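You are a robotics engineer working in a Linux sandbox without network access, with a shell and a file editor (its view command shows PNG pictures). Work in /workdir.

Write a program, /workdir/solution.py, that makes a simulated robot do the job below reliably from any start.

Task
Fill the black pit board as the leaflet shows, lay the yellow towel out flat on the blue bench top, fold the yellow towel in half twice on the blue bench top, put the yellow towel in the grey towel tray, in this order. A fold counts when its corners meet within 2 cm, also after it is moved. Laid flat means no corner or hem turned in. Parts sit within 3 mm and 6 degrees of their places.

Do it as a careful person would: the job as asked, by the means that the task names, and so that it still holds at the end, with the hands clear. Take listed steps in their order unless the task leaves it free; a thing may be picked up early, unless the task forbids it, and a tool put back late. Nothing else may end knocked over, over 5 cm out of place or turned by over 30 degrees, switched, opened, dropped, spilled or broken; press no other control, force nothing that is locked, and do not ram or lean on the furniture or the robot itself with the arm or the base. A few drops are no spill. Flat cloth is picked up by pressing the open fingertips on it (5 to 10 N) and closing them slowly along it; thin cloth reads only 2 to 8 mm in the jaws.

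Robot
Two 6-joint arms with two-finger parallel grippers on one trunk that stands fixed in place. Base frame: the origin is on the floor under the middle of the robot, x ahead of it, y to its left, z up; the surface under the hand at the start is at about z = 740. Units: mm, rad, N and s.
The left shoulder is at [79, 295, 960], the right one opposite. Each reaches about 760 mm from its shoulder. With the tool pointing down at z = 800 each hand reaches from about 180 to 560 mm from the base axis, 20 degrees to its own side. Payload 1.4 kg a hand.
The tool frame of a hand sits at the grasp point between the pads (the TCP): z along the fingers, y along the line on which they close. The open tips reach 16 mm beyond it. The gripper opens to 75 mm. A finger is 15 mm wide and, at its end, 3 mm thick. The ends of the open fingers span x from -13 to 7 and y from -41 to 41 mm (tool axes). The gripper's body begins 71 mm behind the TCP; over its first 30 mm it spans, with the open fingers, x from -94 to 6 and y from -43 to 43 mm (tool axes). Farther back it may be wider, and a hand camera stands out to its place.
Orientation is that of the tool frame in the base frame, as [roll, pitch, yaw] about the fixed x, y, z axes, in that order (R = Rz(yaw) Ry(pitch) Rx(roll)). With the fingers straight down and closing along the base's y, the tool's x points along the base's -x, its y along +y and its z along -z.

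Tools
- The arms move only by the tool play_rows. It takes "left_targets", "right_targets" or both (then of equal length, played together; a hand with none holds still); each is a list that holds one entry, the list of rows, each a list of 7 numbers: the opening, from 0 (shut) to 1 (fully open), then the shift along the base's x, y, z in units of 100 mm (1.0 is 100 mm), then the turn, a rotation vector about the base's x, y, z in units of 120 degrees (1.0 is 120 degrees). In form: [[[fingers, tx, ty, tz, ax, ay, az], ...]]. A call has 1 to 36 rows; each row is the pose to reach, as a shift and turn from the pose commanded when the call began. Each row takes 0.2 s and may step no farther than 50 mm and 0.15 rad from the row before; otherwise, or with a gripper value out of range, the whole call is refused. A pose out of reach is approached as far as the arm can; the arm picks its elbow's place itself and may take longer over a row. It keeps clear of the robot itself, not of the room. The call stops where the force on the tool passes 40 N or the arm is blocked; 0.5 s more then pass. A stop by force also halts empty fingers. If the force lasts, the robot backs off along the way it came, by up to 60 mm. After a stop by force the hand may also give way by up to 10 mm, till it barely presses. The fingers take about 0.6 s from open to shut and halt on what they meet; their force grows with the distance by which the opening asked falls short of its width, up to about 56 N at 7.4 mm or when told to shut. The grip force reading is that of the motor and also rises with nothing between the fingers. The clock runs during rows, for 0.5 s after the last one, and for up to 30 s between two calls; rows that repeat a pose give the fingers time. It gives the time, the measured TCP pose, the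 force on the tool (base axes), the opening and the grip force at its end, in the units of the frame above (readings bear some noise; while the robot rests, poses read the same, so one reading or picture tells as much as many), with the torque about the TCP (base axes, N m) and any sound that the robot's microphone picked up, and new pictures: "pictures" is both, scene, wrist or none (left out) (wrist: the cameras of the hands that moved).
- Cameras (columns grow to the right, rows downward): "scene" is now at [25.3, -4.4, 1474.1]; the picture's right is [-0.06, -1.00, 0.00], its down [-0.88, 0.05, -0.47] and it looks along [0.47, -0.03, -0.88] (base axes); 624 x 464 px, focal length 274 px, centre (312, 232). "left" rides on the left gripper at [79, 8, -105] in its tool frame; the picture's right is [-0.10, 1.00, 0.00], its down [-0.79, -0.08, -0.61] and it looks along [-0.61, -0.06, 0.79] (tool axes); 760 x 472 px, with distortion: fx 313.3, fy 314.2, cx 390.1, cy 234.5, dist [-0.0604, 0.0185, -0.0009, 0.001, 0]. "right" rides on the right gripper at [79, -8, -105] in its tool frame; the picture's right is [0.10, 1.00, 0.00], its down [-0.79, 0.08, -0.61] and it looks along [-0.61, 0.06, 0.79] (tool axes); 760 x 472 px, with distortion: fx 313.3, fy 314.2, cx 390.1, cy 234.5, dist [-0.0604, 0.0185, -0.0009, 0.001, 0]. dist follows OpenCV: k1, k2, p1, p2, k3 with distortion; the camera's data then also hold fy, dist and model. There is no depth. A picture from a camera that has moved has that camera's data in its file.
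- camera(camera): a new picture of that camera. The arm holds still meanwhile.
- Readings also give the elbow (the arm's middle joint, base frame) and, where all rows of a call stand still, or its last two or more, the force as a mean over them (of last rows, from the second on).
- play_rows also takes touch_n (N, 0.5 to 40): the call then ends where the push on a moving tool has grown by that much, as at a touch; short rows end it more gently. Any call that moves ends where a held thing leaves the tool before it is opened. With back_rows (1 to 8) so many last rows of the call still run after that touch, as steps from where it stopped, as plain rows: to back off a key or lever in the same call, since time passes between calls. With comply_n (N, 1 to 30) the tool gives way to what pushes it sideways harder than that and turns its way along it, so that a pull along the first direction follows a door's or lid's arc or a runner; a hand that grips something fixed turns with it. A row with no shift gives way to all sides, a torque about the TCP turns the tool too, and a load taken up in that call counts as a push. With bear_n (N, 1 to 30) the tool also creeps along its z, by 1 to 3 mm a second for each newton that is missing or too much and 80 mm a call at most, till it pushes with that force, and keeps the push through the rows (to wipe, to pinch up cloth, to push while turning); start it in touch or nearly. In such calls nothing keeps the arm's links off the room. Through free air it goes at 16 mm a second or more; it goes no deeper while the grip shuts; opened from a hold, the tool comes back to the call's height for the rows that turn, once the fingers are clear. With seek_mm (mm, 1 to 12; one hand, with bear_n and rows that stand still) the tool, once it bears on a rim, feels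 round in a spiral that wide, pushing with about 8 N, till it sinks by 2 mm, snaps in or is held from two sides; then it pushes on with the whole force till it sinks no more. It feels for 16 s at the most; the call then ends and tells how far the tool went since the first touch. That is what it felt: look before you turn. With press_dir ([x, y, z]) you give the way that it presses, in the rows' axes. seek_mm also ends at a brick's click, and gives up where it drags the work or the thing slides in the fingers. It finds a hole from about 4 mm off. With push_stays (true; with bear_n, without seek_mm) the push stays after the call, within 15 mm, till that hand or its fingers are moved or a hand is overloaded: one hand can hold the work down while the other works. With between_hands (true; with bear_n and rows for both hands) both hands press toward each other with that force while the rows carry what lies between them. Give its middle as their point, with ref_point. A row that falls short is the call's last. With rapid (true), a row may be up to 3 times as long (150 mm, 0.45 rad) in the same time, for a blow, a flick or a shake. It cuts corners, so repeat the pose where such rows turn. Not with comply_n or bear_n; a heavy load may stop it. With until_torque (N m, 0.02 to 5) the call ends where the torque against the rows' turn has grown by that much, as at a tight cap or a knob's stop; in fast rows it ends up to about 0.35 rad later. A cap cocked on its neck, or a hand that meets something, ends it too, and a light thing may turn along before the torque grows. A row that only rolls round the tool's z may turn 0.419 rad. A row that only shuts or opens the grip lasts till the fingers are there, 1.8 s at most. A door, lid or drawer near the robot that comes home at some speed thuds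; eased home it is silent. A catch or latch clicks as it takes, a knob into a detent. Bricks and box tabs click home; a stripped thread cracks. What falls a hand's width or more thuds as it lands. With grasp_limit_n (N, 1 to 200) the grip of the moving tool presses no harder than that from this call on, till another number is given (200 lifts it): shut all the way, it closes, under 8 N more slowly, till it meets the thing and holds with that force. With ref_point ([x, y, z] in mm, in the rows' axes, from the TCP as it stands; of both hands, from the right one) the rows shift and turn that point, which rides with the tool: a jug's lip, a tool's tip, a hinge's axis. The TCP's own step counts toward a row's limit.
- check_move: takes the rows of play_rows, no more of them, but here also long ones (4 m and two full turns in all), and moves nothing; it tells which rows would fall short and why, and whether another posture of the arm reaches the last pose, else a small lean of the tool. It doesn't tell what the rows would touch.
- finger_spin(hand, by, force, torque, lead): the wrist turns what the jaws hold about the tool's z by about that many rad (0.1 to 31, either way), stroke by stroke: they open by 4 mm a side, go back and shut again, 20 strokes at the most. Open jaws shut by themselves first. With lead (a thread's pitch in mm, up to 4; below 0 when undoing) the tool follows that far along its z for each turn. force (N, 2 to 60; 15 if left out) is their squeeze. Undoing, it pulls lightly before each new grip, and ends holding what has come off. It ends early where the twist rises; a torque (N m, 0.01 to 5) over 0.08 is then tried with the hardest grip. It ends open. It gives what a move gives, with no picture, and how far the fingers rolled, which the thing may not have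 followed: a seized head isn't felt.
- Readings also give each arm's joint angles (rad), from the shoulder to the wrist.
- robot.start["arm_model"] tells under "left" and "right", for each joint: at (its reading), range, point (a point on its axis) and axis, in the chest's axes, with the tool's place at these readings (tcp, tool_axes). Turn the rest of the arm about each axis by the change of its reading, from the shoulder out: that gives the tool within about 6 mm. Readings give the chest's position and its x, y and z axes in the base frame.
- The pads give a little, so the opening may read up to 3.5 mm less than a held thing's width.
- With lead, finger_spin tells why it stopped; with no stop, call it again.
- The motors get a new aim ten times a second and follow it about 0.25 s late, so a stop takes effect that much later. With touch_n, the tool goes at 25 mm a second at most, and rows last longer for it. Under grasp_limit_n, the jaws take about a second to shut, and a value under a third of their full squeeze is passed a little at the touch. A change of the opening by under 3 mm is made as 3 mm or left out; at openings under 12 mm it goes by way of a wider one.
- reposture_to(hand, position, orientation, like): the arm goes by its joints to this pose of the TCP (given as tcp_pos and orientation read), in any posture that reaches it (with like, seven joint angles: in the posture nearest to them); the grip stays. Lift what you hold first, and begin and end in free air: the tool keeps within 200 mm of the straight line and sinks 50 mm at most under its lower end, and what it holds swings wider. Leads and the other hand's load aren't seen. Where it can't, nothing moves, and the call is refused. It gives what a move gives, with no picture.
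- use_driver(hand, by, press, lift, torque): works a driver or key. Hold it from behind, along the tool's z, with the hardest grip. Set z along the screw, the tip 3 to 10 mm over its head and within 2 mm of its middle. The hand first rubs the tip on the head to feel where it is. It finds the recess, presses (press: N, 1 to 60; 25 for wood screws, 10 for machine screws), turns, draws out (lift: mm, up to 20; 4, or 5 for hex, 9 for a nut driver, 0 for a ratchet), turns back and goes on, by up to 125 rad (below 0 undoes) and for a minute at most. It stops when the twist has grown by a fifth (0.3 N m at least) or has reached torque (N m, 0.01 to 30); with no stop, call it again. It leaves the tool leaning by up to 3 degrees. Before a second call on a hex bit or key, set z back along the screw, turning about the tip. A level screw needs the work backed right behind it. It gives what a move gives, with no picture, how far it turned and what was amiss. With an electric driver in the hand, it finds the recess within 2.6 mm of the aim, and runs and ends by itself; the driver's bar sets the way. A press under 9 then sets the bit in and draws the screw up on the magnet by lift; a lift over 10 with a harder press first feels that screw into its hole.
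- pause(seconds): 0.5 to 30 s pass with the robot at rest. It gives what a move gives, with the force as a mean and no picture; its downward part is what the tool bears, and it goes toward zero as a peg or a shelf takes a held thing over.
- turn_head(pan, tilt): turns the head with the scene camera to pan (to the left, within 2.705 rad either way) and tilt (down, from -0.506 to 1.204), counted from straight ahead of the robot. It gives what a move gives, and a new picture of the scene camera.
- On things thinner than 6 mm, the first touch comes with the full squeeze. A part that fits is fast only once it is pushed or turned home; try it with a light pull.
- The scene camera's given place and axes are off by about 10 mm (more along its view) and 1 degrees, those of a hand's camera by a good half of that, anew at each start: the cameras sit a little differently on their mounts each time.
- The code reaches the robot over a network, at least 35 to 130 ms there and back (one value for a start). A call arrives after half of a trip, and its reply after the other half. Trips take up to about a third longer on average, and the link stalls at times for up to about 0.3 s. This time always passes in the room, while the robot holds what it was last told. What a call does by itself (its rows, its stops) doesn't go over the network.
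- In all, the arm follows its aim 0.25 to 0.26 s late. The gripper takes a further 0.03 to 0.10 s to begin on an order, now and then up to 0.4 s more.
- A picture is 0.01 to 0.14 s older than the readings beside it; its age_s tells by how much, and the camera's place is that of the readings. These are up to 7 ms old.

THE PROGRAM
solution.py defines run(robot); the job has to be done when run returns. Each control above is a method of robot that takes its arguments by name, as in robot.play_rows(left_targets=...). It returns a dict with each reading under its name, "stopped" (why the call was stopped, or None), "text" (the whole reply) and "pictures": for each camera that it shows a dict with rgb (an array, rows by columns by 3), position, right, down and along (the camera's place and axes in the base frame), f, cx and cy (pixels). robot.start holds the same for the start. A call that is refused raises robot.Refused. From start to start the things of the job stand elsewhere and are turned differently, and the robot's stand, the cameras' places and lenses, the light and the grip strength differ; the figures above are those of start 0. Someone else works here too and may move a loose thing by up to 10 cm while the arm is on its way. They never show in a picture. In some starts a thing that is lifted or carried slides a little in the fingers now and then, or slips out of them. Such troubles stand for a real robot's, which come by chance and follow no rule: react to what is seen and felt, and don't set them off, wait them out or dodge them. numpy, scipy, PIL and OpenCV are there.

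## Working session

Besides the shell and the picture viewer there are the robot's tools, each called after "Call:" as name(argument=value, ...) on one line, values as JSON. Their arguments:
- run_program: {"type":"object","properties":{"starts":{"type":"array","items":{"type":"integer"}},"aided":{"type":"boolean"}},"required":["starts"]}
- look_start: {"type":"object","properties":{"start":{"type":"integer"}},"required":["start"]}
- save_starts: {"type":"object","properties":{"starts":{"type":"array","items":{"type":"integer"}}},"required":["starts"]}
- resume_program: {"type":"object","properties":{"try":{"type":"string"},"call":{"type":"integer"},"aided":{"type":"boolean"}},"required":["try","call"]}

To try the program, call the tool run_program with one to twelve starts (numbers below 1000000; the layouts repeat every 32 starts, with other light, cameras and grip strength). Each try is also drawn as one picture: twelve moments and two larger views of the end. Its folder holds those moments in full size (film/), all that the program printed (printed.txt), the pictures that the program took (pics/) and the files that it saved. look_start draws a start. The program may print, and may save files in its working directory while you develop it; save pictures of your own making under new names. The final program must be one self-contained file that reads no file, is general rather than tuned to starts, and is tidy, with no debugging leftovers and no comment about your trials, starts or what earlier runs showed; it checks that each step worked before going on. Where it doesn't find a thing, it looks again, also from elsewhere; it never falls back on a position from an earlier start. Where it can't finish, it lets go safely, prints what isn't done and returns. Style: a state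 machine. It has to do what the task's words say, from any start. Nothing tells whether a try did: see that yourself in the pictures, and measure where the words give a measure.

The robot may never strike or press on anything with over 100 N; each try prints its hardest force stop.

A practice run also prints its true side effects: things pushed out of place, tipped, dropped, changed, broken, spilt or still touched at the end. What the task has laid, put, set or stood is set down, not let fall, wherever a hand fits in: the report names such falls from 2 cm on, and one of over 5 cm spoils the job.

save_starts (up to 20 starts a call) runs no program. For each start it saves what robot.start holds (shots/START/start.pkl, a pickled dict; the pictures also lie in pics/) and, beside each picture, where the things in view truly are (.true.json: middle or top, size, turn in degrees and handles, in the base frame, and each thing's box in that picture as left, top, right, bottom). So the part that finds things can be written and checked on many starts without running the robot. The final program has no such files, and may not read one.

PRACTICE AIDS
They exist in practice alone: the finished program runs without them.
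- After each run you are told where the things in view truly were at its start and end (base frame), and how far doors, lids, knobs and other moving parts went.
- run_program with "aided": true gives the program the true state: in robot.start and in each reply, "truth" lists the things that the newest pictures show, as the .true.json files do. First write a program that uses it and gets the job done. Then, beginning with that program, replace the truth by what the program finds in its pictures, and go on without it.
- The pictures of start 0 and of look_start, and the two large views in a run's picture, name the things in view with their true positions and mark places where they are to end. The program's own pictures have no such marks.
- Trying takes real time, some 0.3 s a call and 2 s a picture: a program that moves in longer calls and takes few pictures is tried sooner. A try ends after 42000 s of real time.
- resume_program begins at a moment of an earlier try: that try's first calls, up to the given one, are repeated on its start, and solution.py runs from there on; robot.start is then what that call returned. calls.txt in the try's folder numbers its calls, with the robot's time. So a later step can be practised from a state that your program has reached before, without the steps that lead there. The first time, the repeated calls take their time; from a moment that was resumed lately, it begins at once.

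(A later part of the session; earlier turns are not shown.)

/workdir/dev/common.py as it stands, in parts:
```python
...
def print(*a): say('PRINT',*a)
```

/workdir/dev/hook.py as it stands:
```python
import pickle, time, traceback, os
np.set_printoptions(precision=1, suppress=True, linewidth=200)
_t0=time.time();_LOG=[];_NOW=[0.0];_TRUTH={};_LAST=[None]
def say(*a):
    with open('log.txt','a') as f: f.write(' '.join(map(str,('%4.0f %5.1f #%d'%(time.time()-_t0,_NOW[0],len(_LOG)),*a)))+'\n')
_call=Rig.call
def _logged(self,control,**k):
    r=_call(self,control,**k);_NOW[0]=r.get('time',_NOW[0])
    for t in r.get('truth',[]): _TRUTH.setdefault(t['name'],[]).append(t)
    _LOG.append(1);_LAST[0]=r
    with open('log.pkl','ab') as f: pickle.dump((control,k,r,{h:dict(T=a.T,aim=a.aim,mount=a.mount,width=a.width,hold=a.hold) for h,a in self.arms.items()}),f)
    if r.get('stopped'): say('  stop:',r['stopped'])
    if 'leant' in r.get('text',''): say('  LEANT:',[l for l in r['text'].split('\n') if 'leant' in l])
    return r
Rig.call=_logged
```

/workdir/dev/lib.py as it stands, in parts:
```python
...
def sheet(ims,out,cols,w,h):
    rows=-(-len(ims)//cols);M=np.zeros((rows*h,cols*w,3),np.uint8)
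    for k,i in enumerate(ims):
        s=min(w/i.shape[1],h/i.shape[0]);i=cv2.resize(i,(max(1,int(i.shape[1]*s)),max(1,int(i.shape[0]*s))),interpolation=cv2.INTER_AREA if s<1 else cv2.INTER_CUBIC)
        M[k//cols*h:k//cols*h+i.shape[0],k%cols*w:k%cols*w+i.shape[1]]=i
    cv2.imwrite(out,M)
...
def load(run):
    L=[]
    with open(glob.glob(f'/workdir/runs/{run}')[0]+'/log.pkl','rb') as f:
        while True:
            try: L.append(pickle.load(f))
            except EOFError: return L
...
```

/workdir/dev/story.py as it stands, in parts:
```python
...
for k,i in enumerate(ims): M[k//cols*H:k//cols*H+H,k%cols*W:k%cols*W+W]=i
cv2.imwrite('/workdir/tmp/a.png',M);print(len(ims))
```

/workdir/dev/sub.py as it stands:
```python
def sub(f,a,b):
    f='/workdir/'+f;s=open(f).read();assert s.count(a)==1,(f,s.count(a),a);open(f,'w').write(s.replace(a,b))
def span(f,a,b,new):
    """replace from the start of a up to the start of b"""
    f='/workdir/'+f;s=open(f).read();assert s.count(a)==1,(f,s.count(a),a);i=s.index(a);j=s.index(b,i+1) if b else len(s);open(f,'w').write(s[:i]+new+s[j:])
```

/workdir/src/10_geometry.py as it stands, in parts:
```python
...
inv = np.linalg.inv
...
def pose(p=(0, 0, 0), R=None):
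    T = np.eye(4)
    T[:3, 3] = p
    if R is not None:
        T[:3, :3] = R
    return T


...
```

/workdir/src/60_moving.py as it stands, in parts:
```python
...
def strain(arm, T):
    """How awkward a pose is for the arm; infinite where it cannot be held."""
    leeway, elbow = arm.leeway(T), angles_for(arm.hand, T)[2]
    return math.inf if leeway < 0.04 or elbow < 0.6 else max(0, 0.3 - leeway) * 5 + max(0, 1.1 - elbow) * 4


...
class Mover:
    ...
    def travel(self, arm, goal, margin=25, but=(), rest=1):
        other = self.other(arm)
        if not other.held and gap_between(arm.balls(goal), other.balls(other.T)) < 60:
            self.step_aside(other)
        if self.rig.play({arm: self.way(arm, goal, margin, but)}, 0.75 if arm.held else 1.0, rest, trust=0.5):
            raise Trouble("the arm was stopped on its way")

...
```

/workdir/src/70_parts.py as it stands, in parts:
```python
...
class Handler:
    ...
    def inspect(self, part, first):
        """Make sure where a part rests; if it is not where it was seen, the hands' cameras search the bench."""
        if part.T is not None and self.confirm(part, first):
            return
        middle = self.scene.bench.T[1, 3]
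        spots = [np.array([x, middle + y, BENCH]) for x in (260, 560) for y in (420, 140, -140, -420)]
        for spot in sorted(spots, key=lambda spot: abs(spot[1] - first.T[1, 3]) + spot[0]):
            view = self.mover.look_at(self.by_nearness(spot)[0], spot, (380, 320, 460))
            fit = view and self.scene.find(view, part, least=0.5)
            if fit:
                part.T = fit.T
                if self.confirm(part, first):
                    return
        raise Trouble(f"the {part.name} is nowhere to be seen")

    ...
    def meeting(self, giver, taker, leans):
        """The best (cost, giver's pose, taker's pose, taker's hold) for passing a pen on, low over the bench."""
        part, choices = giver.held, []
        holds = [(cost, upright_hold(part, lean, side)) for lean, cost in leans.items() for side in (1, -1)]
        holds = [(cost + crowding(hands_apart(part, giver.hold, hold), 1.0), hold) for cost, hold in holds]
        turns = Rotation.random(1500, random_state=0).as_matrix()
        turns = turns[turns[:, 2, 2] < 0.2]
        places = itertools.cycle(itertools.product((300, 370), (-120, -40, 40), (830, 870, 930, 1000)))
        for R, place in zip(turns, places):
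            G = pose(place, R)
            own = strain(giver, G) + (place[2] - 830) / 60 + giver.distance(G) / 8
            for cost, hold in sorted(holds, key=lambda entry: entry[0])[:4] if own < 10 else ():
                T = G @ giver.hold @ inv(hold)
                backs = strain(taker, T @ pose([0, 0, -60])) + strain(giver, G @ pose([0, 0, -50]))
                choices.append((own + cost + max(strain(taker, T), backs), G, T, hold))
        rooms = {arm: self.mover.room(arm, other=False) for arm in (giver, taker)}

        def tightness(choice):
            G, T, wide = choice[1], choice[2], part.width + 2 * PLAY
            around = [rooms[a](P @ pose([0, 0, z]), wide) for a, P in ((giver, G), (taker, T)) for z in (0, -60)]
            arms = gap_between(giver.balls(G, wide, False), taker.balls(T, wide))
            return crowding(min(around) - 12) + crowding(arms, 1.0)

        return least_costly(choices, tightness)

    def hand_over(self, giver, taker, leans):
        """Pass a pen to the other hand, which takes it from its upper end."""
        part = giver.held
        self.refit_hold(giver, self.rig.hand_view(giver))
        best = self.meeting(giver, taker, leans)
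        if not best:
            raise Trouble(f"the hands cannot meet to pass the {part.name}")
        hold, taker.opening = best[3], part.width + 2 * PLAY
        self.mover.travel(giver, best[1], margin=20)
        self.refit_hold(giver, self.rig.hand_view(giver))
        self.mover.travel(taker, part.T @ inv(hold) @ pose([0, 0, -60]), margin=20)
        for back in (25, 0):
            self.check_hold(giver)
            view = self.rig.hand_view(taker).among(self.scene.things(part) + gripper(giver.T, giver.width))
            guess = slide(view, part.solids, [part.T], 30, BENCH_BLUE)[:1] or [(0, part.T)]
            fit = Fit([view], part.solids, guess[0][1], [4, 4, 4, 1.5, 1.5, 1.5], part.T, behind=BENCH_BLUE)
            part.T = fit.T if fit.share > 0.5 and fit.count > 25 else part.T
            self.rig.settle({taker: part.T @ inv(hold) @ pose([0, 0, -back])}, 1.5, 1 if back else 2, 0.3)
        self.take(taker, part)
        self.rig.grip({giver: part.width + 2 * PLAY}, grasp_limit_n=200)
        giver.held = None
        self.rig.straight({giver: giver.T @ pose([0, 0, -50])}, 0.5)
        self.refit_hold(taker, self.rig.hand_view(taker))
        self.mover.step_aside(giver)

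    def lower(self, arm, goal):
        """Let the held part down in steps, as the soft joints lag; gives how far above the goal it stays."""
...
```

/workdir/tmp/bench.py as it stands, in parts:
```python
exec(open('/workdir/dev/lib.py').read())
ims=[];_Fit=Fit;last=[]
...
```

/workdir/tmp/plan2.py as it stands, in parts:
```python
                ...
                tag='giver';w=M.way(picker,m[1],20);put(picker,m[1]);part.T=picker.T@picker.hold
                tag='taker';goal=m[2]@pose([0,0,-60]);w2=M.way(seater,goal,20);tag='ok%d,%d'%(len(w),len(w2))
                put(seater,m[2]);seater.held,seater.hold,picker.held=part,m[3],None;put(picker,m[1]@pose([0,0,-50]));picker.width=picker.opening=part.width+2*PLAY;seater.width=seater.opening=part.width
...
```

```bash
cd /workdir; python - <<'E'
exec(open('/workdir/dev/sub.py').read())
P='src/70_parts.py'
sub(P,'''        part, choices = giver.held, []
        holds''','''        part, choices = giver.held, []
        backs = {giver: pose([0, 0, -50]), taker: pose([0, 0, -part.clear - 12])}
        holds''')
sub(P,'''                backs = strain(taker, T @ pose([0, 0, -60])) + strain(giver, G @ pose([0, 0, -50]))
                choices.append((own + cost + max(strain(taker, T), backs), G, T, hold))''','''                apart = strain(taker, T @ backs[taker]) + strain(giver, G @ backs[giver])
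                choices.append((own + cost + max(strain(taker, T), apart), G, T, hold))''')
sub(P,'around = [rooms[a](P @ pose([0, 0, z]), wide) for a, P in ((giver, G), (taker, T)) for z in (0, -60)]','around = [rooms[a](P @ back, wide) for a, P in ((giver, G), (taker, T)) for back in (pose(), backs[a])]')
sub(P,'self.mover.travel(taker, part.T @ inv(hold) @ pose([0, 0, -60]), margin=20)','self.mover.travel(taker, part.T @ inv(hold) @ pose([0, 0, -part.clear - 12]), margin=20)')
sub(P,'for back in (25, 0):','for back in (part.clear - 25, 20, 0):')
sub(P,'for x in (260, 560) for y','for x in (200, 520) for y')
E
sed -i 's/goal=m\[2\]@pose(\[0,0,-60\])/goal=m[2]@pose([0,0,-part.clear-12])/' tmp/plan2.py
(python tmp/plan2.py $(seq 0 15) > tmp/p1.txt 2>&1 & python tmp/plan2.py $(seq 16 31) > tmp/p2.txt 2>&1; wait); cat tmp/p1.txt tmp/p2.txt | grep -E "FAIL|rror"
dev/build.sh dev/hook.py dev/common.py dev/ex9.py; (python dev/mock.py 43 move8 drop2 & python dev/mock.py 74 move1 drop3; wait); grep -vE "sight_seat|lower" tmp/mock_start43/log.txt | cut -c1-150; grep -vE "sight_seat|lower" tmp/mock_start74/log.txt | cut -c1-150
```

```text
sim time 202 pictures 60 [np.float64(1.5), np.float64(1.6), np.float64(263.3), np.float64(14.0), np.float64(432.5), np.float64(488.0), np.float64(911.1), np.float64(666.7)]
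sim time 181 pictures 52 [np.float64(174.2), np.float64(344.8), np.float64(193.3), np.float64(316.1), np.float64(129.9), np.float64(45.6), np.float64(832.5), np.float64(716.5)]
   8   4.4 #7 get_ready 
  40  39.1 #32 calibrate_arms (array([0.5, 0.6, 0.2, 0.3, 0.4, 0.2, 0.6, 0.2, 0.3, 0.3]), (array([463.1, 276.9, 740. ]), -1.3617633616511793), {}, ['r
  41  42.6 #34 inspect ('valve tool', array([ 257., -230.,  747.]), {})
  43  50.0 #41 pick r w12.0 hold [-14.8   0.   14.9] tilt 80.0
  56  71.3 #56 hand_over l w12.0 hold [ 7.4 -0.  59.8] tilt -10.0
  57  76.4 #57   stop: the held thing left the tool
  57  76.4 #57 seat TROUBLE the arm was stopped on its way
  57  76.4 #57 PRINT Setback: the arm was stopped on its way.
  62  81.4 #60 recover 
  80 112.2 #76 inspect TROUBLE the valve tool is nowhere to be seen
  80 112.2 #76 PRINT Setback: the valve tool is nowhere to be seen.
  84 115.8 #79 recover 
 107 146.6 #95 inspect TROUBLE the valve tool is nowhere to be seen
 107 146.6 #95 PRINT Setback: the valve tool is nowhere to be seen.
 111 150.2 #98 recover 
 122 181.0 #114 inspect TROUBLE the valve tool is nowhere to be seen
 122 181.0 #114 PRINT Setback: the valve tool is nowhere to be seen.
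   8   4.4 #7 get_ready 
  40  46.5 #36 calibrate_arms (array([1.3, 0.6, 0.4, 0.1, 0.4, 0.7, 0.3, 0.2, 0.4, 0.3, 0.2, 0.3]), (array([480.1, 261.8, 740. ]), -1.4493015872260517
  41  50.0 #38 inspect ('red wheel nut', array([278., 167., 750.]), {})
  42  58.4 #45 pick l w35.0 hold [ 1.1 -0.  24.2] tilt -10.0
  51  71.4 #57 seat ('red wheel nut', '', np.float64(0.97), [('red', np.float64(1.0))])
  52  74.1 #59 inspect ('red wheel nut', array([270., 339., 750.]), {})
  55  82.7 #66 pick l w35.0 hold [ 1.1 -0.  24.2] tilt -10.0
  59  96.5 #78 seat ('red wheel nut', '', np.float64(0.91), [('red', np.float64(1.0)), ('red', np.float64(1.0))])
  60  99.2 #80 inspect ('blue wheel nut', array([323.,  36., 750.]), {})
  61 105.8 #87 pick l w35.0 hold [ 3.9  0.  24.6] tilt -20.0
  61 109.9 #88   stop: the held thing left the tool
  61 109.9 #88 seat TROUBLE the arm was stopped on its way
  61 109.9 #88 PRINT Setback: the arm was stopped on its way.
  65 114.3 #91 recover 
  74 141.1 #107 inspect TROUBLE the blue wheel nut is nowhere to be seen
  74 141.1 #107 PRINT Setback: the blue wheel nut is nowhere to be seen.
  79 144.9 #110 recover 
  90 171.7 #126 inspect TROUBLE the blue wheel nut is nowhere to be seen
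  90 171.7 #126 PRINT Setback: the blue wheel nut is nowhere to be seen.
  94 175.5 #129 recover 
 108 202.3 #145 inspect TROUBLE the blue wheel nut is nowhere to be seen
 108 202.3 #145 PRINT Setback: the blue wheel nut is nowhere to be seen.
```

Call:
run_program(starts=[107,100,123,106,101,112], aided=true)

```text
start 107: the program ran to its end; ended at 268 s after 154 calls; force stops 0; side effects: none; picture: runs/014_start107/film.png
truly, at the start (base frame, mm): black pit board middle [463.0, 277.0, 763.0], turned -78.0 degrees; red wheel nut middle [233.0, 343.0, 750.0], turned -162.0 degrees; red wheel nut middle [196.0, 78.0, 750.0], turned 74.0 degrees; blue wheel nut middle [275.0, 89.0, 750.0], turned 71.0 degrees; blue wheel nut middle [313.0, 475.0, 750.0], turned 7.0 degrees; wheel nut socket middle [309.0, 214.0, 761.0], turned 151.0 degrees; orange paint marker middle [198.0, -388.0, 747.0], turned -10.0 degrees; green valve tool middle [257.0, -230.0, 746.0], turned 153.0 degrees; tyre pressure tester middle [306.0, -385.0, 747.0], turned 22.0 degrees; yellow towel middle [394.0, 20.0, 758.0], its own corners [[351.0, 64.0, 743.0], [290.0, -35.0, 743.0], [552.0, -22.0, 743.0], [379.0, 130.0, 744.0]], 37% lying open; blue bench top top [498.0, -20.0, 740.0], turned -90.0 degrees; tray top [545.0, -379.0, 744.0], turned -73.0 degrees; leaflet middle [680.0, 292.0, 873.0], turned -88.0 degrees; grey towel tray middle [545.0, -379.0, 752.0], turned -73.0 degrees
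truly, at the end (base frame, mm): black pit board middle [463.0, 277.0, 763.0], turned -78.0 degrees; red wheel nut middle [484.0, 368.0, 764.0], turned 42.0 degrees; red wheel nut middle [196.0, 78.0, 750.0], turned 74.0 degrees; blue wheel nut middle [275.0, 89.0, 750.0], turned 71.0 degrees; blue wheel nut middle [313.0, 475.0, 750.0], turned 7.0 degrees; wheel nut socket middle [309.0, 214.0, 761.0], turned 151.0 degrees; orange paint marker middle [198.0, -388.0, 747.0], turned -10.0 degrees; green valve tool middle [257.0, -230.0, 746.0], turned 153.0 degrees; tyre pressure tester middle [306.0, -385.0, 747.0], turned 22.0 degrees; yellow towel middle [394.0, 20.0, 758.0], its own corners [[351.0, 64.0, 743.0], [290.0, -35.0, 743.0], [552.0, -22.0, 743.0], [379.0, 130.0, 744.0]], 37% lying open; blue bench top top [498.0, -20.0, 740.0], turned -90.0 degrees; tray top [545.0, -379.0, 744.0], turned -73.0 degrees; grey towel tray middle [545.0, -379.0, 752.0], turned -73.0 degrees; leaflet middle [680.0, 292.0, 873.0], turned -88.0 degrees

start 100: the program ran to its end; ended at 273 s after 232 calls; force stops 0; side effects: none; picture: runs/014_start100/film.png
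truly, at the start (base frame, mm): black pit board middle [594.0, 250.0, 763.0], turned -104.0 degrees; red wheel nut middle [509.0, 493.0, 750.0], turned -66.0 degrees; red wheel nut middle [367.0, 432.0, 750.0], turned -178.0 degrees; blue wheel nut middle [468.0, 60.0, 750.0], turned 163.0 degrees; blue wheel nut middle [331.0, -16.0, 750.0], turned 155.0 degrees; wheel nut socket middle [407.0, 325.0, 761.0], turned -37.0 degrees; orange paint marker middle [319.0, -450.0, 747.0], turned -2.0 degrees; green valve tool middle [281.0, -227.0, 746.0], turned 165.0 degrees; tyre pressure tester middle [364.0, -334.0, 747.0], turned -7.0 degrees; yellow towel middle [507.0, -131.0, 760.0], its own corners [[411.0, -111.0, 743.0], [419.0, -198.0, 743.0], [670.0, -127.0, 743.0], [453.0, -37.0, 769.0]], 33% lying open; blue bench top top [598.0, -70.0, 740.0], turned -90.0 degrees; tray top [545.0, -379.0, 744.0], turned -108.0 degrees; grey towel tray middle [545.0, -379.0, 752.0], turned -108.0 degrees
truly, at the end (base frame, mm): black pit board middle [594.0, 250.0, 763.0], turned -104.0 degrees; red wheel nut middle [574.0, 341.0, 764.0], turned -103.0 degrees; red wheel nut middle [652.0, 323.0, 764.0], turned 76.0 degrees; blue wheel nut middle [535.0, 177.0, 764.0], turned -103.0 degrees; blue wheel nut middle [613.0, 159.0, 764.0], turned -104.0 degrees; wheel nut socket middle [557.0, 259.0, 775.0], turned -14.0 degrees; orange paint marker middle [342.0, 0.0, 747.0], turned 120.0 degrees; green valve tool middle [635.0, 239.0, 800.0], turned 99.0 degrees; yellow towel middle [507.0, -131.0, 760.0], its own corners [[411.0, -111.0, 743.0], [419.0, -198.0, 743.0], [670.0, -127.0, 743.0], [453.0, -37.0, 769.0]], 33% lying open; leaflet middle [828.0, 228.0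, 873.0], turned -92.0 degrees; grey towel tray middle [545.0, -379.0, 752.0], turned -108.0 degrees

start 123: the program ran to its end; ended at 77 s after 47 calls; force stops 0; side effects: none; picture: runs/014_start123/film.png
truly, at the start (base frame, mm): black pit board middle [562.0, 479.0, 763.0], turned 2.0 degrees; red wheel nut middle [382.0, 325.0, 750.0], turned 88.0 degrees; red wheel nut middle [561.0, 338.0, 750.0], turned -166.0 degrees; blue wheel nut middle [291.0, 585.0, 750.0], turned 74.0 degrees; blue wheel nut middle [308.0, 467.0, 750.0], turned -95.0 degrees; wheel nut socket middle [315.0, 260.0, 761.0], turned 84.0 degrees; orange paint marker middle [299.0, -143.0, 747.0], turned -12.0 degrees; green valve tool middle [389.0, 155.0, 746.0], turned -3.0 degrees; tyre pressure tester middle [372.0, -40.0, 747.0], turned 12.0 degrees; yellow towel middle [491.0, 150.0, 757.0], its own corners [[432.0, 246.0, 743.0], [376.0, 94.0, 743.0], [610.0, 39.0, 743.0], [546.0, 241.0, 744.0]], 38% lying open; blue bench top top [598.0, 180.0, 740.0], turned -90.0 degrees; tray top [584.0, -95.0, 744.0], turned -86.0 degrees; grey towel tray middle [584.0, -95.0, 752.0], turned -86.0 degrees
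truly, at the end (base frame, mm): black pit board middle [562.0, 479.0, 763.0], turned 2.0 degrees; red wheel nut middle [382.0, 325.0, 750.0], turned 88.0 degrees; red wheel nut middle [561.0, 338.0, 750.0], turned -166.0 degrees; blue wheel nut middle [291.0, 585.0, 750.0], turned 74.0 degrees; blue wheel nut middle [308.0, 467.0, 750.0], turned -95.0 degrees; wheel nut socket middle [315.0, 260.0, 761.0], turned 84.0 degrees; orange paint marker middle [299.0, -143.0, 747.0], turned -12.0 degrees; green valve tool middle [389.0, 155.0, 746.0], turned -3.0 degrees; tyre pressure tester middle [372.0, -40.0, 747.0], turned 12.0 degrees; yellow towel middle [491.0, 150.0, 757.0], its own corners [[432.0, 246.0, 743.0], [376.0, 94.0, 743.0], [610.0, 39.0, 743.0], [546.0, 241.0, 744.0]], 38% lying open; blue bench top top [598.0, 180.0, 740.0], turned -90.0 degrees; grey towel tray middle [584.0, -95.0, 752.0], turned -86.0 degrees

start 106: the program ran to its end; ended at 268 s after 178 calls; force stops 0; side effects: none; picture: runs/014_start106/film.png
truly, at the start (base frame, mm): black pit board middle [480.0, 262.0, 763.0], turned -83.0 degrees; red wheel nut middle [278.0, 167.0, 750.0], turned -141.0 degrees; red wheel nut middle [320.0, 269.0, 750.0], turned -58.0 degrees; blue wheel nut middle [189.0, 201.0, 750.0], turned -12.0 degrees; blue wheel nut middle [323.0, 36.0, 750.0], turned -165.0 degrees; wheel nut socket middle [205.0, -104.0, 761.0], turned -108.0 degrees; orange paint marker middle [332.0, -525.0, 747.0], turned 3.0 degrees; green valve tool middle [268.0, -201.0, 746.0], turned 160.0 degrees; tyre pressure tester middle [314.0, -335.0, 747.0], turned -14.0 degrees; yellow towel middle [499.0, -157.0, 757.0], its own corners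 [[447.0, -99.0, 743.0], [383.0, -203.0, 743.0], [630.0, -193.0, 743.0], [575.0, -35.0, 745.0]], 41% lying open; blue bench top top [498.0, -120.0, 740.0], turned -90.0 degrees; tray top [533.0, -473.0, 744.0], turned -93.0 degrees; leaflet middle [682.0, 183.0, 873.0], turned -90.0 degrees
truly, at the end (base frame, mm): black pit board middle [480.0, 262.0, 763.0], turned -83.0 degrees; red wheel nut middle [430.0, 340.0, 764.0], turned -143.0 degrees; red wheel nut middle [510.0, 350.0, 764.0], turned -143.0 degrees; blue wheel nut middle [189.0, 201.0, 750.0], turned -12.0 degrees; blue wheel nut middle [529.0, 183.0, 764.0], turned -23.0 degrees; wheel nut socket middle [205.0, -104.0, 761.0], turned -108.0 degrees; orange paint marker middle [332.0, -525.0, 747.0], turned 3.0 degrees; green valve tool middle [268.0, -201.0, 746.0], turned 160.0 degrees; tyre pressure tester middle [314.0, -335.0, 747.0], turned -14.0 degrees; yellow towel middle [499.0, -157.0, 757.0], its own corners [[447.0, -99.0, 743.0], [383.0, -203.0, 743.0], [630.0, -193.0, 743.0], [575.0, -35.0, 745.0]], 41% lying open; blue bench top top [498.0, -120.0, 740.0], turned -90.0 degrees; tray top [533.0, -473.0, 744.0], turned -93.0 degrees; grey towel tray middle [533.0, -473.0, 752.0], turned -93.0 degrees; leaflet middle [682.0, 183.0, 873.0], turned -90.0 degrees

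start 101: the program ran to its end; ended at 424 s after 344 calls; force stops 0; side effects: none; picture: runs/014_start101/film.png
truly, at the start (base frame, mm): black pit board middle [623.0, 263.0, 763.0], turned 102.0 degrees; red wheel nut middle [435.0, -17.0, 750.0], turned 4.0 degrees; red wheel nut middle [443.0, 410.0, 750.0], turned -121.0 degrees; blue wheel nut middle [680.0, 80.0, 750.0], turned 133.0 degrees; blue wheel nut middle [423.0, 280.0, 750.0], turned 69.0 degrees; wheel nut socket middle [492.0, 51.0, 761.0], turned 179.0 degrees; orange paint marker middle [357.0, -328.0, 747.0], turned 4.0 degrees; green valve tool middle [382.0, -169.0, 746.0], turned -170.0 degrees; tyre pressure tester middle [412.0, -402.0, 747.0], turned -10.0 degrees; yellow towel middle [541.0, -138.0, 760.0], its own corners [[515.0, -80.0, 743.0], [428.0, -172.0, 743.0], [689.0, -209.0, 759.0], [545.0, -36.0, 746.0]], 36% lying open; blue bench top top [648.0, -70.0, 740.0], turned -90.0 degrees; tray top [558.0, -325.0, 744.0], turned -87.0 degrees; grey towel tray middle [558.0, -325.0, 752.0], turned -87.0 degrees
truly, at the end (base frame, mm): black pit board middle [623.0, 263.0, 763.0], turned 102.0 degrees; red wheel nut middle [679.0, 189.0, 764.0], turned -17.0 degrees; red wheel nut middle [601.0, 173.0, 764.0], turned -78.0 degrees; blue wheel nut middle [644.0, 354.0, 764.0], turned -138.0 degrees; blue wheel nut middle [567.0, 337.0, 764.0], turned 162.0 degrees; wheel nut socket middle [659.0, 271.0, 775.0], turned -80.0 degrees; orange paint marker middle [591.0, 218.0, 817.0], turned 136.0 degrees; green valve tool middle [581.0, 254.0, 800.0], turned 73.0 degrees; tyre pressure tester middle [412.0, -402.0, 747.0], turned -10.0 degrees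; yellow towel middle [541.0, -138.0, 760.0], its own corners [[515.0, -80.0, 743.0], [428.0, -172.0, 743.0], [689.0, -209.0, 759.0], [545.0, -36.0, 746.0]], 36% lying open; blue bench top top [648.0, -70.0, 740.0], turned -90.0 degrees; tray top [558.0, -325.0, 744.0], turned -87.0 degrees; grey towel tray middle [558.0, -325.0, 752.0], turned -87.0 degrees

start 112: the program ran to its end; ended at 385 s after 319 calls; force stops 0; side effects: none; picture: runs/014_start112/film.png
truly, at the start (base frame, mm): black pit board middle [572.0, 188.0, 763.0], turned 142.0 degrees; red wheel nut middle [362.0, 298.0, 750.0], turned 109.0 degrees; red wheel nut middle [459.0, 525.0, 750.0], turned 57.0 degrees; blue wheel nut middle [589.0, 409.0, 750.0], turned 14.0 degrees; blue wheel nut middle [369.0, 93.0, 750.0], turned 1.0 degrees; wheel nut socket middle [437.0, -99.0, 761.0], turned -77.0 degrees; orange paint marker middle [363.0, -414.0, 747.0], turned 1.0 degrees; green valve tool middle [433.0, -210.0, 746.0], turned 146.0 degrees; tyre pressure tester middle [416.0, -380.0, 747.0], turned -2.0 degrees; yellow towel middle [574.0, -140.0, 760.0], its own corners [[492.0, -99.0, 743.0], [479.0, -197.0, 743.0], [727.0, -152.0, 743.0], [553.0, -38.0, 748.0]], 33% lying open; blue bench top top [648.0, -70.0, 740.0], turned -90.0 degrees
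truly, at the end (base frame, mm): black pit board middle [572.0, 188.0, 763.0], turned 142.0 degrees; red wheel nut middle [662.0, 169.0, 764.0], turned 6.0 degrees; red wheel nut middle [614.0, 106.0, 764.0], turned -37.0 degrees; blue wheel nut middle [530.0, 272.0, 764.0], turned -37.0 degrees; blue wheel nut middle [481.0, 208.0, 764.0], turned 23.0 degrees; wheel nut socket middle [596.0, 218.0, 775.0], turned -36.0 degrees; orange paint marker middle [578.0, 132.0, 817.0], turned 86.0 degrees; green valve tool middle [547.0, 155.0, 800.0], turned 113.0 degrees; tyre pressure tester middle [416.0, -380.0, 747.0], turned -2.0 degrees; yellow towel middle [574.0, -140.0, 760.0], its own corners [[492.0, -99.0, 743.0], [479.0, -197.0, 743.0], [727.0, -152.0, 743.0], [553.0, -38.0, 748.0]], 33% lying open; blue bench top top [648.0, -70.0, 740.0], turned -90.0 degrees; tray top [629.0, -397.0, 744.0], turned -72.0 degrees; grey towel tray middle [629.0, -397.0, 752.0], turned -72.0 degrees
```

```bash
cd /workdir; cat > dev/show.sh <<'E'
#!/bin/bash
# show.sh RUN [exclude-regex] [width]
sed -E 's/np\.float64\(([^)]*)\)/\1/g; s/array\(//g; s/\]\)/]/g; s/ +/ /g; s/ wheel nut//g; s/\.0([], ])/\1/g' /workdir/runs/$1/log.txt | grep -vE "${2:-^$}" | cut -c1-${3:-170}
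E
chmod +x dev/show.sh; for r in runs/014*; do echo == $r; dev/show.sh $(basename $r) "sight_seat|lower|inspect \(|get_ready" 150; done
```

```text
== runs/014_start100
 171 49.5 #36 calibrate_arms ([2.2, 2.3, 4. , 2.5, 4.7, 2.7, 3.9, 3.4, 4.4, 4. , 2. , 3.8], ([596.4, 241.5, 740. ], -1.8237690311992045), [594, 250, 7
 213 63.3 #45 pick l w35.3 hold [ 4.7 0. 24.5] tilt -20.2
 265 74.5 #59 seat ('red', ([ 0.5, -1.4, 10. ], 0, [594, 250, 763], -104.0), 0.96, [('red', 0.97)]
 297 85.1 #68 pick l w35.3 hold [10.4 0. 21.9] tilt -40.6
 357 98.9 #82 seat ('red', ([-0.9, -1.4, 10. ], 0, [594, 250, 763], -104.0), 0.91, [('red', 1.0), ('red', 0.75)]
 386 109.1 #92 pick l w35.3 hold [ 3.7 -0. 23.5] tilt -20.2
 435 121.5 #105 seat ('blue', ([ 0.9, 1.4, 10. ], 0, [594, 250, 763], -104.0), 0.96, [('red', None), ('red', None), ('blu', 0.94)]
 471 134.1 #114 pick l w35.3 hold [ 6.7 0. 22.6] tilt -30.3
 533 146.8 #126 seat ('blue', ([-0.3, 0.5, 10. ], 0, [594, 250, 763], -104.0), 0.96, [('red', None), ('red', None), ('blu', None), ('blu', 0.83)]
 568 158 #135 pick l w31.7 hold [10.7 0. 45.4] tilt -20.1
 695 183.7 #159 seat ('socket', ([-0. , 0.9, 21. ], 0, [593, 250, 763], -104.0), 0.93, [('red', None), ('red', 0.86), ('blu', 0.71), ('blu', None), ('
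 731 196.2 #168 pick r w11.9 hold [-14.3 0. 14.7] tilt 80.7
 835 219.4 #183 hand_over l w11.9 hold [30.2 -0. 48.5] tilt -39.9
 967 244.2 #212 seat ('valve tool', ([ 0.8, 0.4, 46. ], 0, [594, 250, 763], -104.0), 0.88, [('red', 0.97), ('red', 0.87), ('blu', None), ('blu', 0.91)
1002 255.3 #221 pick r w13.7 hold [26.7 0. 6.8] tilt -99.4
1032 262.5 #224 hand_over TROUBLE there is no clear way for the arm
1032 262.5 #224 PRINT Setback: there is no clear way for the arm.
1060 270.2 #229 put_aside 
1062 271.2 #230 recover TROUBLE there is no clear way for the arm
1062 271.2 #230 PRINT Setback: there is no clear way for the arm.
1064 272.1 #231 recover TROUBLE there is no clear way for the arm
1064 272.1 #231 PRINT Setback: there is no clear way for the arm.
1067 273.1 #232 recover TROUBLE there is no clear way for the arm
1067 273.1 #232 PRINT Setback: there is no clear way for the arm.
== runs/014_start101
 151 42.8 #32 calibrate_arms ([2.5, 2.9, 1.8, 5.2, 2.6, 1. , 2.1, 2.2, 1.9, 3.1], ([618.7, 267.6, 740. ], 1.7855885794871984), [623, 263, 763], []
 196 57.2 #41 pick l w35.3 hold [ 7.5 -0. 22.8] tilt -30.0
 253 69.3 #58 seat ('red', ([ 0.3, -0.7, 10. ], 0, [623, 263, 763], 102.0), 0.98, [('red', 0.74)]
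 288 80.6 #67 pick l w35.3 hold [ 9.1 0. 22.4] tilt -40.3
 347 93.9 #85 seat ('red', ([-0. , 0.6, 10. ], 0, [623, 263, 763], 102.0), 0.96, [('red', 1.0), ('red', 0.89)]
 381 105.8 #95 pick l w35.3 hold [ 3.7 -0. 23.9] tilt -20.1
 439 119.9 #113 seat ('blue', ([ 0. , -0.6, 10. ], 0, [623, 263, 763], 102.0), 0.96, [('red', 0.92), ('red', None), ('blu', 1.0)]
 465 129 #122 pick l w35.3 hold [11. -0. 20.7] tilt -45.5
 494 136.9 #127 put_aside 
 503 138.9 #129 bring_nearer 
 532 146.2 #136 pick l w35.3 hold [ 9.4 -0. 22.4] tilt -40.3
 604 159.7 #152 seat ('blue', ([ 0.4, -0.4, 10. ], 0, [623, 263, 763], 102.0), 0.94, [('red', None), ('red', 0.77), ('blu', 0.98), ('blu', 0.92)]
 641 171.3 #162 pick l w31.7 hold [23. 0. 40.] tilt -39.6
 856 206.9 #189 stop: stopped in row 2 (left hand): it sank and bears again, or is held from two sides; the commanded pose is now the measured one
 865 209.2 #192 seat ('socket', ([ 0.3, 1.1, 21. ], 0, [623, 263, 763], 102.0), 0.9, [('red', 1.0), ('red', 0.88), ('blu', None), ('blu', 0.85), ('soc
 904 222.4 #202 pick r w11.9 hold [-15.4 -0. 12.7] tilt 81.5
 999 245.9 #218 hand_over l w11.9 hold [22.3 -0.2 53.4] tilt -24.4
1070 260.4 #236 seat ('valve tool', ([-0.1, 1. , 46. ], 0, [623, 263, 763], 102.0), 0.93, [('red', 0.92), ('red', None), ('blu', 1.0), ('blu', 0.77), 
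1103 271.3 #245 pick r w13.7 hold [26.5 -0. 6.9] tilt -99.8
1211 293.4 #261 hand_over l w13.7 hold [35.5 -0.1 70.7] tilt -30.7
1300 307.8 #279 seat ('paint marker', ([ 0.6, -1.3, 63. ], 0, [623, 263, 763], 102.0), 0.91, [('red', 1.0), ('red', None), ('blu', 0.97), ('blu', 0.65
1371 331.8 #293 pick TROUBLE the pressure tester does not keep still
1371 331.8 #293 PRINT Setback: the pressure tester does not keep still.
1389 337.5 #296 recover 
1464 362.3 #310 pick TROUBLE the pressure tester does not keep still
1464 362.3 #310 PRINT Setback: the pressure tester does not keep still.
1477 366.6 #313 recover 
1559 393.1 #327 pick TROUBLE the pressure tester does not keep still
1559 393.1 #327 PRINT Setback: the pressure tester does not keep still.
1573 397.7 #330 recover 
1663 424 #344 pick TROUBLE the pressure tester does not keep still
1663 424 #344 PRINT Setback: the pressure tester does not keep still.
== runs/014_start106
 183 53.6 #36 calibrate_arms ([2.8, 2. , 3.6, 1.8, 4.2, 3.2, 3.8, 3.5, 2.5, 3. , 3.6, 1.5], ([461.2, 263.4, 740. ], -1.4551073932092673), [480, 262, 7
 232 70 #45 pick l w35.3 hold [ 1.5 -0. 23.5] tilt -9.8
 293 82 #57 seat ('red', ([ 0.3, 0.5, 10. ], 0, [480, 262, 763], -83.0), 0.94, [('red', 1.0)]
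 348 101.4 #69 pick TROUBLE the red is not in the jaws
 348 101.4 #69 PRINT Setback: the red is not in the jaws.
 366 107.3 #72 recover 
 408 124.2 #81 pick l w35.3 hold [-7. 0. 23.4] tilt 20.0
 460 137.4 #97 seat ('red', ([ 0.5, -0.1, 10. ], 0, [480, 262, 763], -83.0), 0.97, [('red', None), ('red', None)]
 493 149.7 #106 pick l w35.3 hold [ 1.3 -0. 24.3] tilt -10.1
 579 166.8 #124 seat ('blue', ([ 0.4, -1. , 10. ], 0, [480, 262, 763], -83.0), 0.98, [('red', None), ('red', None), ('blu', 1.0)]
 672 195.9 #140 inspect TROUBLE the blue is nowhere to be seen
 672 195.9 #140 PRINT Setback: the blue is nowhere to be seen.
 688 200.3 #143 recover 
 778 231.8 #159 inspect TROUBLE the blue is nowhere to be seen
 778 231.8 #159 PRINT Setback: the blue is nowhere to be seen.
 793 236 #162 recover 
 885 267.4 #178 inspect TROUBLE the blue is nowhere to be seen
 885 267.4 #178 PRINT Setback: the blue is nowhere to be seen.
== runs/014_start107
 166 48.5 #32 calibrate_arms ([1.3, 1.6, 1.1, 1.5, 2.9, 3.1, 1.7, 5.7, 2.4, 2.8], ([446.9, 289.2, 740. ], -1.3334516478739993), [463, 277, 763], ['red
 234 71 #47 pick l w40.3 hold [-10.2 -0. 21.4] tilt 35.1
 324 93.8 #58 put_aside 
 335 98.2 #60 bring_nearer 
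 356 105.5 #67 pick l w35.2 hold [ 8.3 0. 23.4] tilt -30.4
 404 118.7 #81 seat ('red', ([-0.6, -0.5, 10. ], 0, [463, 277, 763], -78.0), 0.93, [('red', 0.91)]
 481 148.5 #97 inspect TROUBLE the red is nowhere to be seen
 481 148.5 #97 PRINT Setback: the red is nowhere to be seen.
 495 152.7 #100 recover 
 603 188.3 #116 inspect TROUBLE the red is nowhere to be seen
 603 188.3 #116 PRINT Setback: the red is nowhere to be seen.
 619 192.2 #119 recover 
 722 228.1 #135 inspect TROUBLE the red is nowhere to be seen
 722 228.1 #135 PRINT Setback: the red is nowhere to be seen.
 737 231.9 #138 recover 
 837 267.9 #154 inspect TROUBLE the red is nowhere to be seen
 837 267.9 #154 PRINT Setback: the red is nowhere to be seen.
== runs/014_start112
 174 51 #36 calibrate_arms ([4.1, 4.2, 2.7, 2.8, 3.7, 5. , 1.3, 4.6, 2.9, 2.1, 3. , 5.3], ([570.8, 176.9, 740. ], 2.46422407684731), [572, 188, 763], 
 218 65.3 #45 pick l w35.3 hold [10.4 0. 21.8] tilt -40.7
 286 79.5 #61 seat ('red', ([ 0.4, -1.2, 10. ], 0, [572, 188, 763], 142.0), 0.96, [('red', 0.92)]
 322 91.3 #70 pick l w35.3 hold [ 8.6 -0. 23.1] tilt -40.2
 378 103.3 #82 seat ('red', ([ 1.4, -0.4, 10. ], 0, [572, 188, 763], 142.0), 0.92, [('red', 0.96), ('red', 0.96)]
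 405 114.4 #91 pick TROUBLE the blue is not in the jaws
 405 114.4 #91 PRINT Setback: the blue is not in the jaws.
 420 119.7 #94 recover 
 460 135.1 #104 pick l w35.1 hold [ 9.7 -0. 25.5] tilt -30.5
 524 148.7 #122 seat ('blue', ([ 0.8, -0.3, 10. ], 0, [572, 188, 763], 142.0), 0.86, [('red', None), ('red', None), ('blu', 0.75)]
 559 159.1 #132 pick l w35.1 hold [ 0.9 -0. 23.4] tilt -9.8
 620 170.5 #148 seat ('blue', ([ 0. , 0.3, 10. ], 0, [572, 188, 763], 142.0), 0.97, [('red', None), ('red', None), ('blu', 0.93), ('blu', 1.0)]
 652 180.8 #158 pick l w31.5 hold [16.9 -0. 43.1] tilt -29.9
 716 194 #175 seat ('socket', ([-0.4, -0.4, 21. ], 0, [572, 188, 763], 142.0), 0.94, [('red', None), ('red', None), ('blu', None), ('blu', None), ('so
 752 206.4 #185 pick r w12 hold [-14.2 0. 16.8] tilt 71.7
 846 228.2 #201 hand_over l w12 hold [20.1 -0.3 58.3] tilt -23.1
 919 242.6 #219 seat ('valve tool', ([-0.6, -0.6, 46. ], 0, [572, 188, 763], 142.0), 0.96, [('red', 0.92), ('red', None), ('blu', 1.0), ('blu', 1.0), 
 950 252.6 #228 pick r w13.5 hold [26.7 0. 6.1] tilt -99.4
1047 274.2 #243 hand_over l w13.8 hold [35.2 -0.3 72. ] tilt -31.4
1118 287 #257 seat ('paint marker', ([-1.2, -1.6, 63. ], 0, [572, 188, 763], 142.0), 0.87, [('red', None), ('red', 0.87), ('blu', None), ('blu', None)
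1208 313.1 #275 pick TROUBLE the pressure tester does not keep still
1208 313.1 #275 PRINT Setback: the pressure tester does not keep still.
1222 318 #278 recover 
1303 344.6 #294 pick TROUBLE the pressure tester does not keep still
1303 344.6 #294 PRINT Setback: the pressure tester does not keep still.
1317 349.2 #297 recover 
1422 385.1 #319 pick TROUBLE the pressure tester does not keep still
1422 385.1 #319 PRINT Setback: the pressure tester does not keep still.
== runs/014_start123
 66 18.3 #11 calibrate_arms TROUBLE the board was not seen well enough to calibrate the arm
 66 18.3 #11 PRINT Setback: the board was not seen well enough to calibrate the arm.
 69 19.4 #12 recover 
 131 37.7 #23 calibrate_arms TROUBLE the board was not seen well enough to calibrate the arm
 131 37.7 #23 PRINT Setback: the board was not seen well enough to calibrate the arm.
 134 38.6 #24 recover 
 195 57 #35 calibrate_arms TROUBLE the board was not seen well enough to calibrate the arm
 195 57 #35 PRINT Setback: the board was not seen well enough to calibrate the arm.
 197 57.9 #36 recover 
 256 76.5 #47 calibrate_arms TROUBLE the board was not seen well enough to calibrate the arm
 256 76.5 #47 PRINT Setback: the board was not seen well enough to calibrate the arm.
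```

```bash
cd /workdir; cat > dev/pics.py <<'E'
"""pics.py cols run:call ... : the pictures of those (1-based) log entries; run:a-b for a range"""
exec(open('/workdir/dev/lib.py').read())
ims=[];cols=int(sys.argv[1]);C={}
for a in sys.argv[2:]:
    run,n=a.split(':');L=C.setdefault(run,None) or load(run);C[run]=L;lo,hi=(n.split('-')*2)[:2] if '-' in n else (n,n)
    for k in range(int(lo),int(hi)+1):
        for name,p in L[k-1][2].get('pictures',{}).items():
            im=p['rgb'][...,::-1];im=(im if name=='scene' else im[::-1,::-1]).copy();cv2.putText(im,f'{run[-3:]} #{k} {name}',(4,22),0,.8,(0,255,255),2);ims.append(im)
W=1600//cols;sheet(ims,'/workdir/tmp/a.png',cols,W,int(W*.62));print(len(ims))
E
python - <<'E'
exec(open('/workdir/dev/lib.py').read())
for run,lo,hi,nm in (('014_start106',58,72,'red wheel nut'),('014_start112',83,94,'blue wheel nut')):
    for n,(c,k,r,st) in enumerate(load(run),1):
        if lo<=n<=hi: print(n,c,r.get('time'),st['left']['T'][:3,3].round(),st['left']['width'],r.get('left_ft_force'),[(t['centre'],t['tilt']) for t in r.get('truth',[]) if t['name']==nm],[l for l in r['text'].split('\n') if 'sound' in l.lower() or 'short' in l])
E
python dev/pics.py 3 014_start106:59-72 014_start112:84-94
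```

```text
58 play_rows 84.8 [308. 161. 846.] 45.1 [-2.7, 0.3, -0.2] [([278.0, 167.0, 750.0], 0), ([510.0, 350.0, 764.0], 0)] []
59 camera None [308. 161. 846.] 45.1 None [([278.0, 167.0, 750.0], 0), ([510.0, 350.0, 764.0], 0)] []
60 play_rows 89.3 [259. 173. 805.] 56.2 [0.6, 0.2, 0.1] [([278.0, 167.0, 750.0], 0), ([510.0, 350.0, 764.0], 0)] []
61 camera None [259. 173. 805.] 56.2 None [([278.0, 167.0, 750.0], 0), ([510.0, 350.0, 764.0], 0)] []
62 play_rows 92.7 [260. 152. 855.] 56.2 [-0.4, 0.1, 0.1] [([278.0, 167.0, 750.0], 0), ([510.0, 350.0, 764.0], 0)] []
63 camera None [260. 152. 855.] 56.2 None [([278.0, 167.0, 750.0], 0), ([510.0, 350.0, 764.0], 0)] []
64 play_rows 96.0 [259. 170. 803.] 56.2 [0.9, -1.2, -0.5] [([278.0, 167.0, 750.0], 0), ([510.0, 350.0, 764.0], 0)] []
65 camera None [259. 170. 803.] 56.2 None [([278.0, 167.0, 750.0], 0), ([510.0, 350.0, 764.0], 0)] []
66 play_rows 97.6 [259. 171. 787.] 48.2 [0.9, -0.2, -0.5] [([243.0, 107.0, 750.0], 0), ([510.0, 350.0, 764.0], 0)] []
67 play_rows 98.6 [258. 172. 770.] 48.2 [-0.4, 0.5, 0.4] [([243.0, 107.0, 750.0], 0), ([510.0, 350.0, 764.0], 0)] []
68 play_rows 99.4 [258. 172. 764.] 48.2 [-0.5, -0.1, 0.2] [([243.0, 107.0, 750.0], 0), ([510.0, 350.0, 764.0], 0)] []
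69 play_rows 101.4 [257. 172. 763.] 1.0 [-0.8, 0.2, -0.6] [([243.0, 107.0, 750.0], 0), ([510.0, 350.0, 764.0], 0)] []
70 play_rows 102.6 [257. 172. 763.] 49.9 [-0.3, 0.1, -1.3] [([243.0, 107.0, 750.0], 0), ([510.0, 350.0, 764.0], 0)] []
71 play_rows 107.3 [ 279.  299. 1299.] 49.9 [0.1, -1.0, -0.4] [([243.0, 107.0, 750.0], 0), ([510.0, 350.0, 764.0], 0)] []
72 camera None [ 279.  299. 1299.] 49.9 None [([243.0, 107.0, 750.0], 0), ([510.0, 350.0, 764.0], 0)] []
83 play_rows 106.0 [560. 389. 856.] 45.3 [-0.1, -0.2, 0.5] [([589.0, 409.0, 750.0], 0), ([369.0, 93.0, 750.0], 0)] []
84 camera None [560. 389. 856.] 45.3 None [([589.0, 409.0, 750.0], 0), ([369.0, 93.0, 750.0], 0)] []
85 play_rows 108.5 [585. 396. 803.] 56.3 [0.7, -0.4, -0.7] [([589.0, 409.0, 750.0], 0), ([369.0, 93.0, 750.0], 0)] []
86 camera None [585. 396. 803.] 56.3 None [([589.0, 409.0, 750.0], 0), ([369.0, 93.0, 750.0], 0)] []
87 play_rows 109.9 [589. 396. 786.] 48.3 [-1.0, 1.0, 0.2] [([589.0, 409.0, 750.0], 0), ([369.0, 93.0, 750.0], 0)] []
88 play_rows 110.9 [589. 394. 771.] 48.3 [0.3, 0.3, -0.4] [([589.0, 409.0, 750.0], 0), ([369.0, 93.0, 750.0], 0)] []
89 play_rows 111.7 [586. 395. 764.] 48.3 [3.6, 0.2, -0.3] [([589.0, 409.0, 750.0], 0), ([369.0, 93.0, 750.0], 0)] []
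90 play_rows 112.5 [586. 394. 759.] 48.3 [-3.0, 0.0, 0.2] [([589.0, 409.0, 750.0], 0), ([369.0, 93.0, 750.0], 0)] []
91 play_rows 114.4 [586. 393. 759.] 0.0 [0.6, -0.7, 0.5] [([609.0, 430.0, 750.0], 0), ([369.0, 93.0, 750.0], 0)] []
92 play_rows 115.6 [586. 393. 759.] 49.6 [-0.2, 0.0, 0.1] [([609.0, 430.0, 750.0], 0), ([369.0, 93.0, 750.0], 0)] []
93 play_rows 119.7 [ 280.  300. 1297.] 49.6 [0.7, 0.9, 0.6] [([609.0, 430.0, 750.0], 0), ([369.0, 93.0, 750.0], 0)] []
94 camera None [ 280.  300. 1297.] 49.6 None [([609.0, 430.0, 750.0], 0), ([369.0, 93.0, 750.0], 0)] []
8
```

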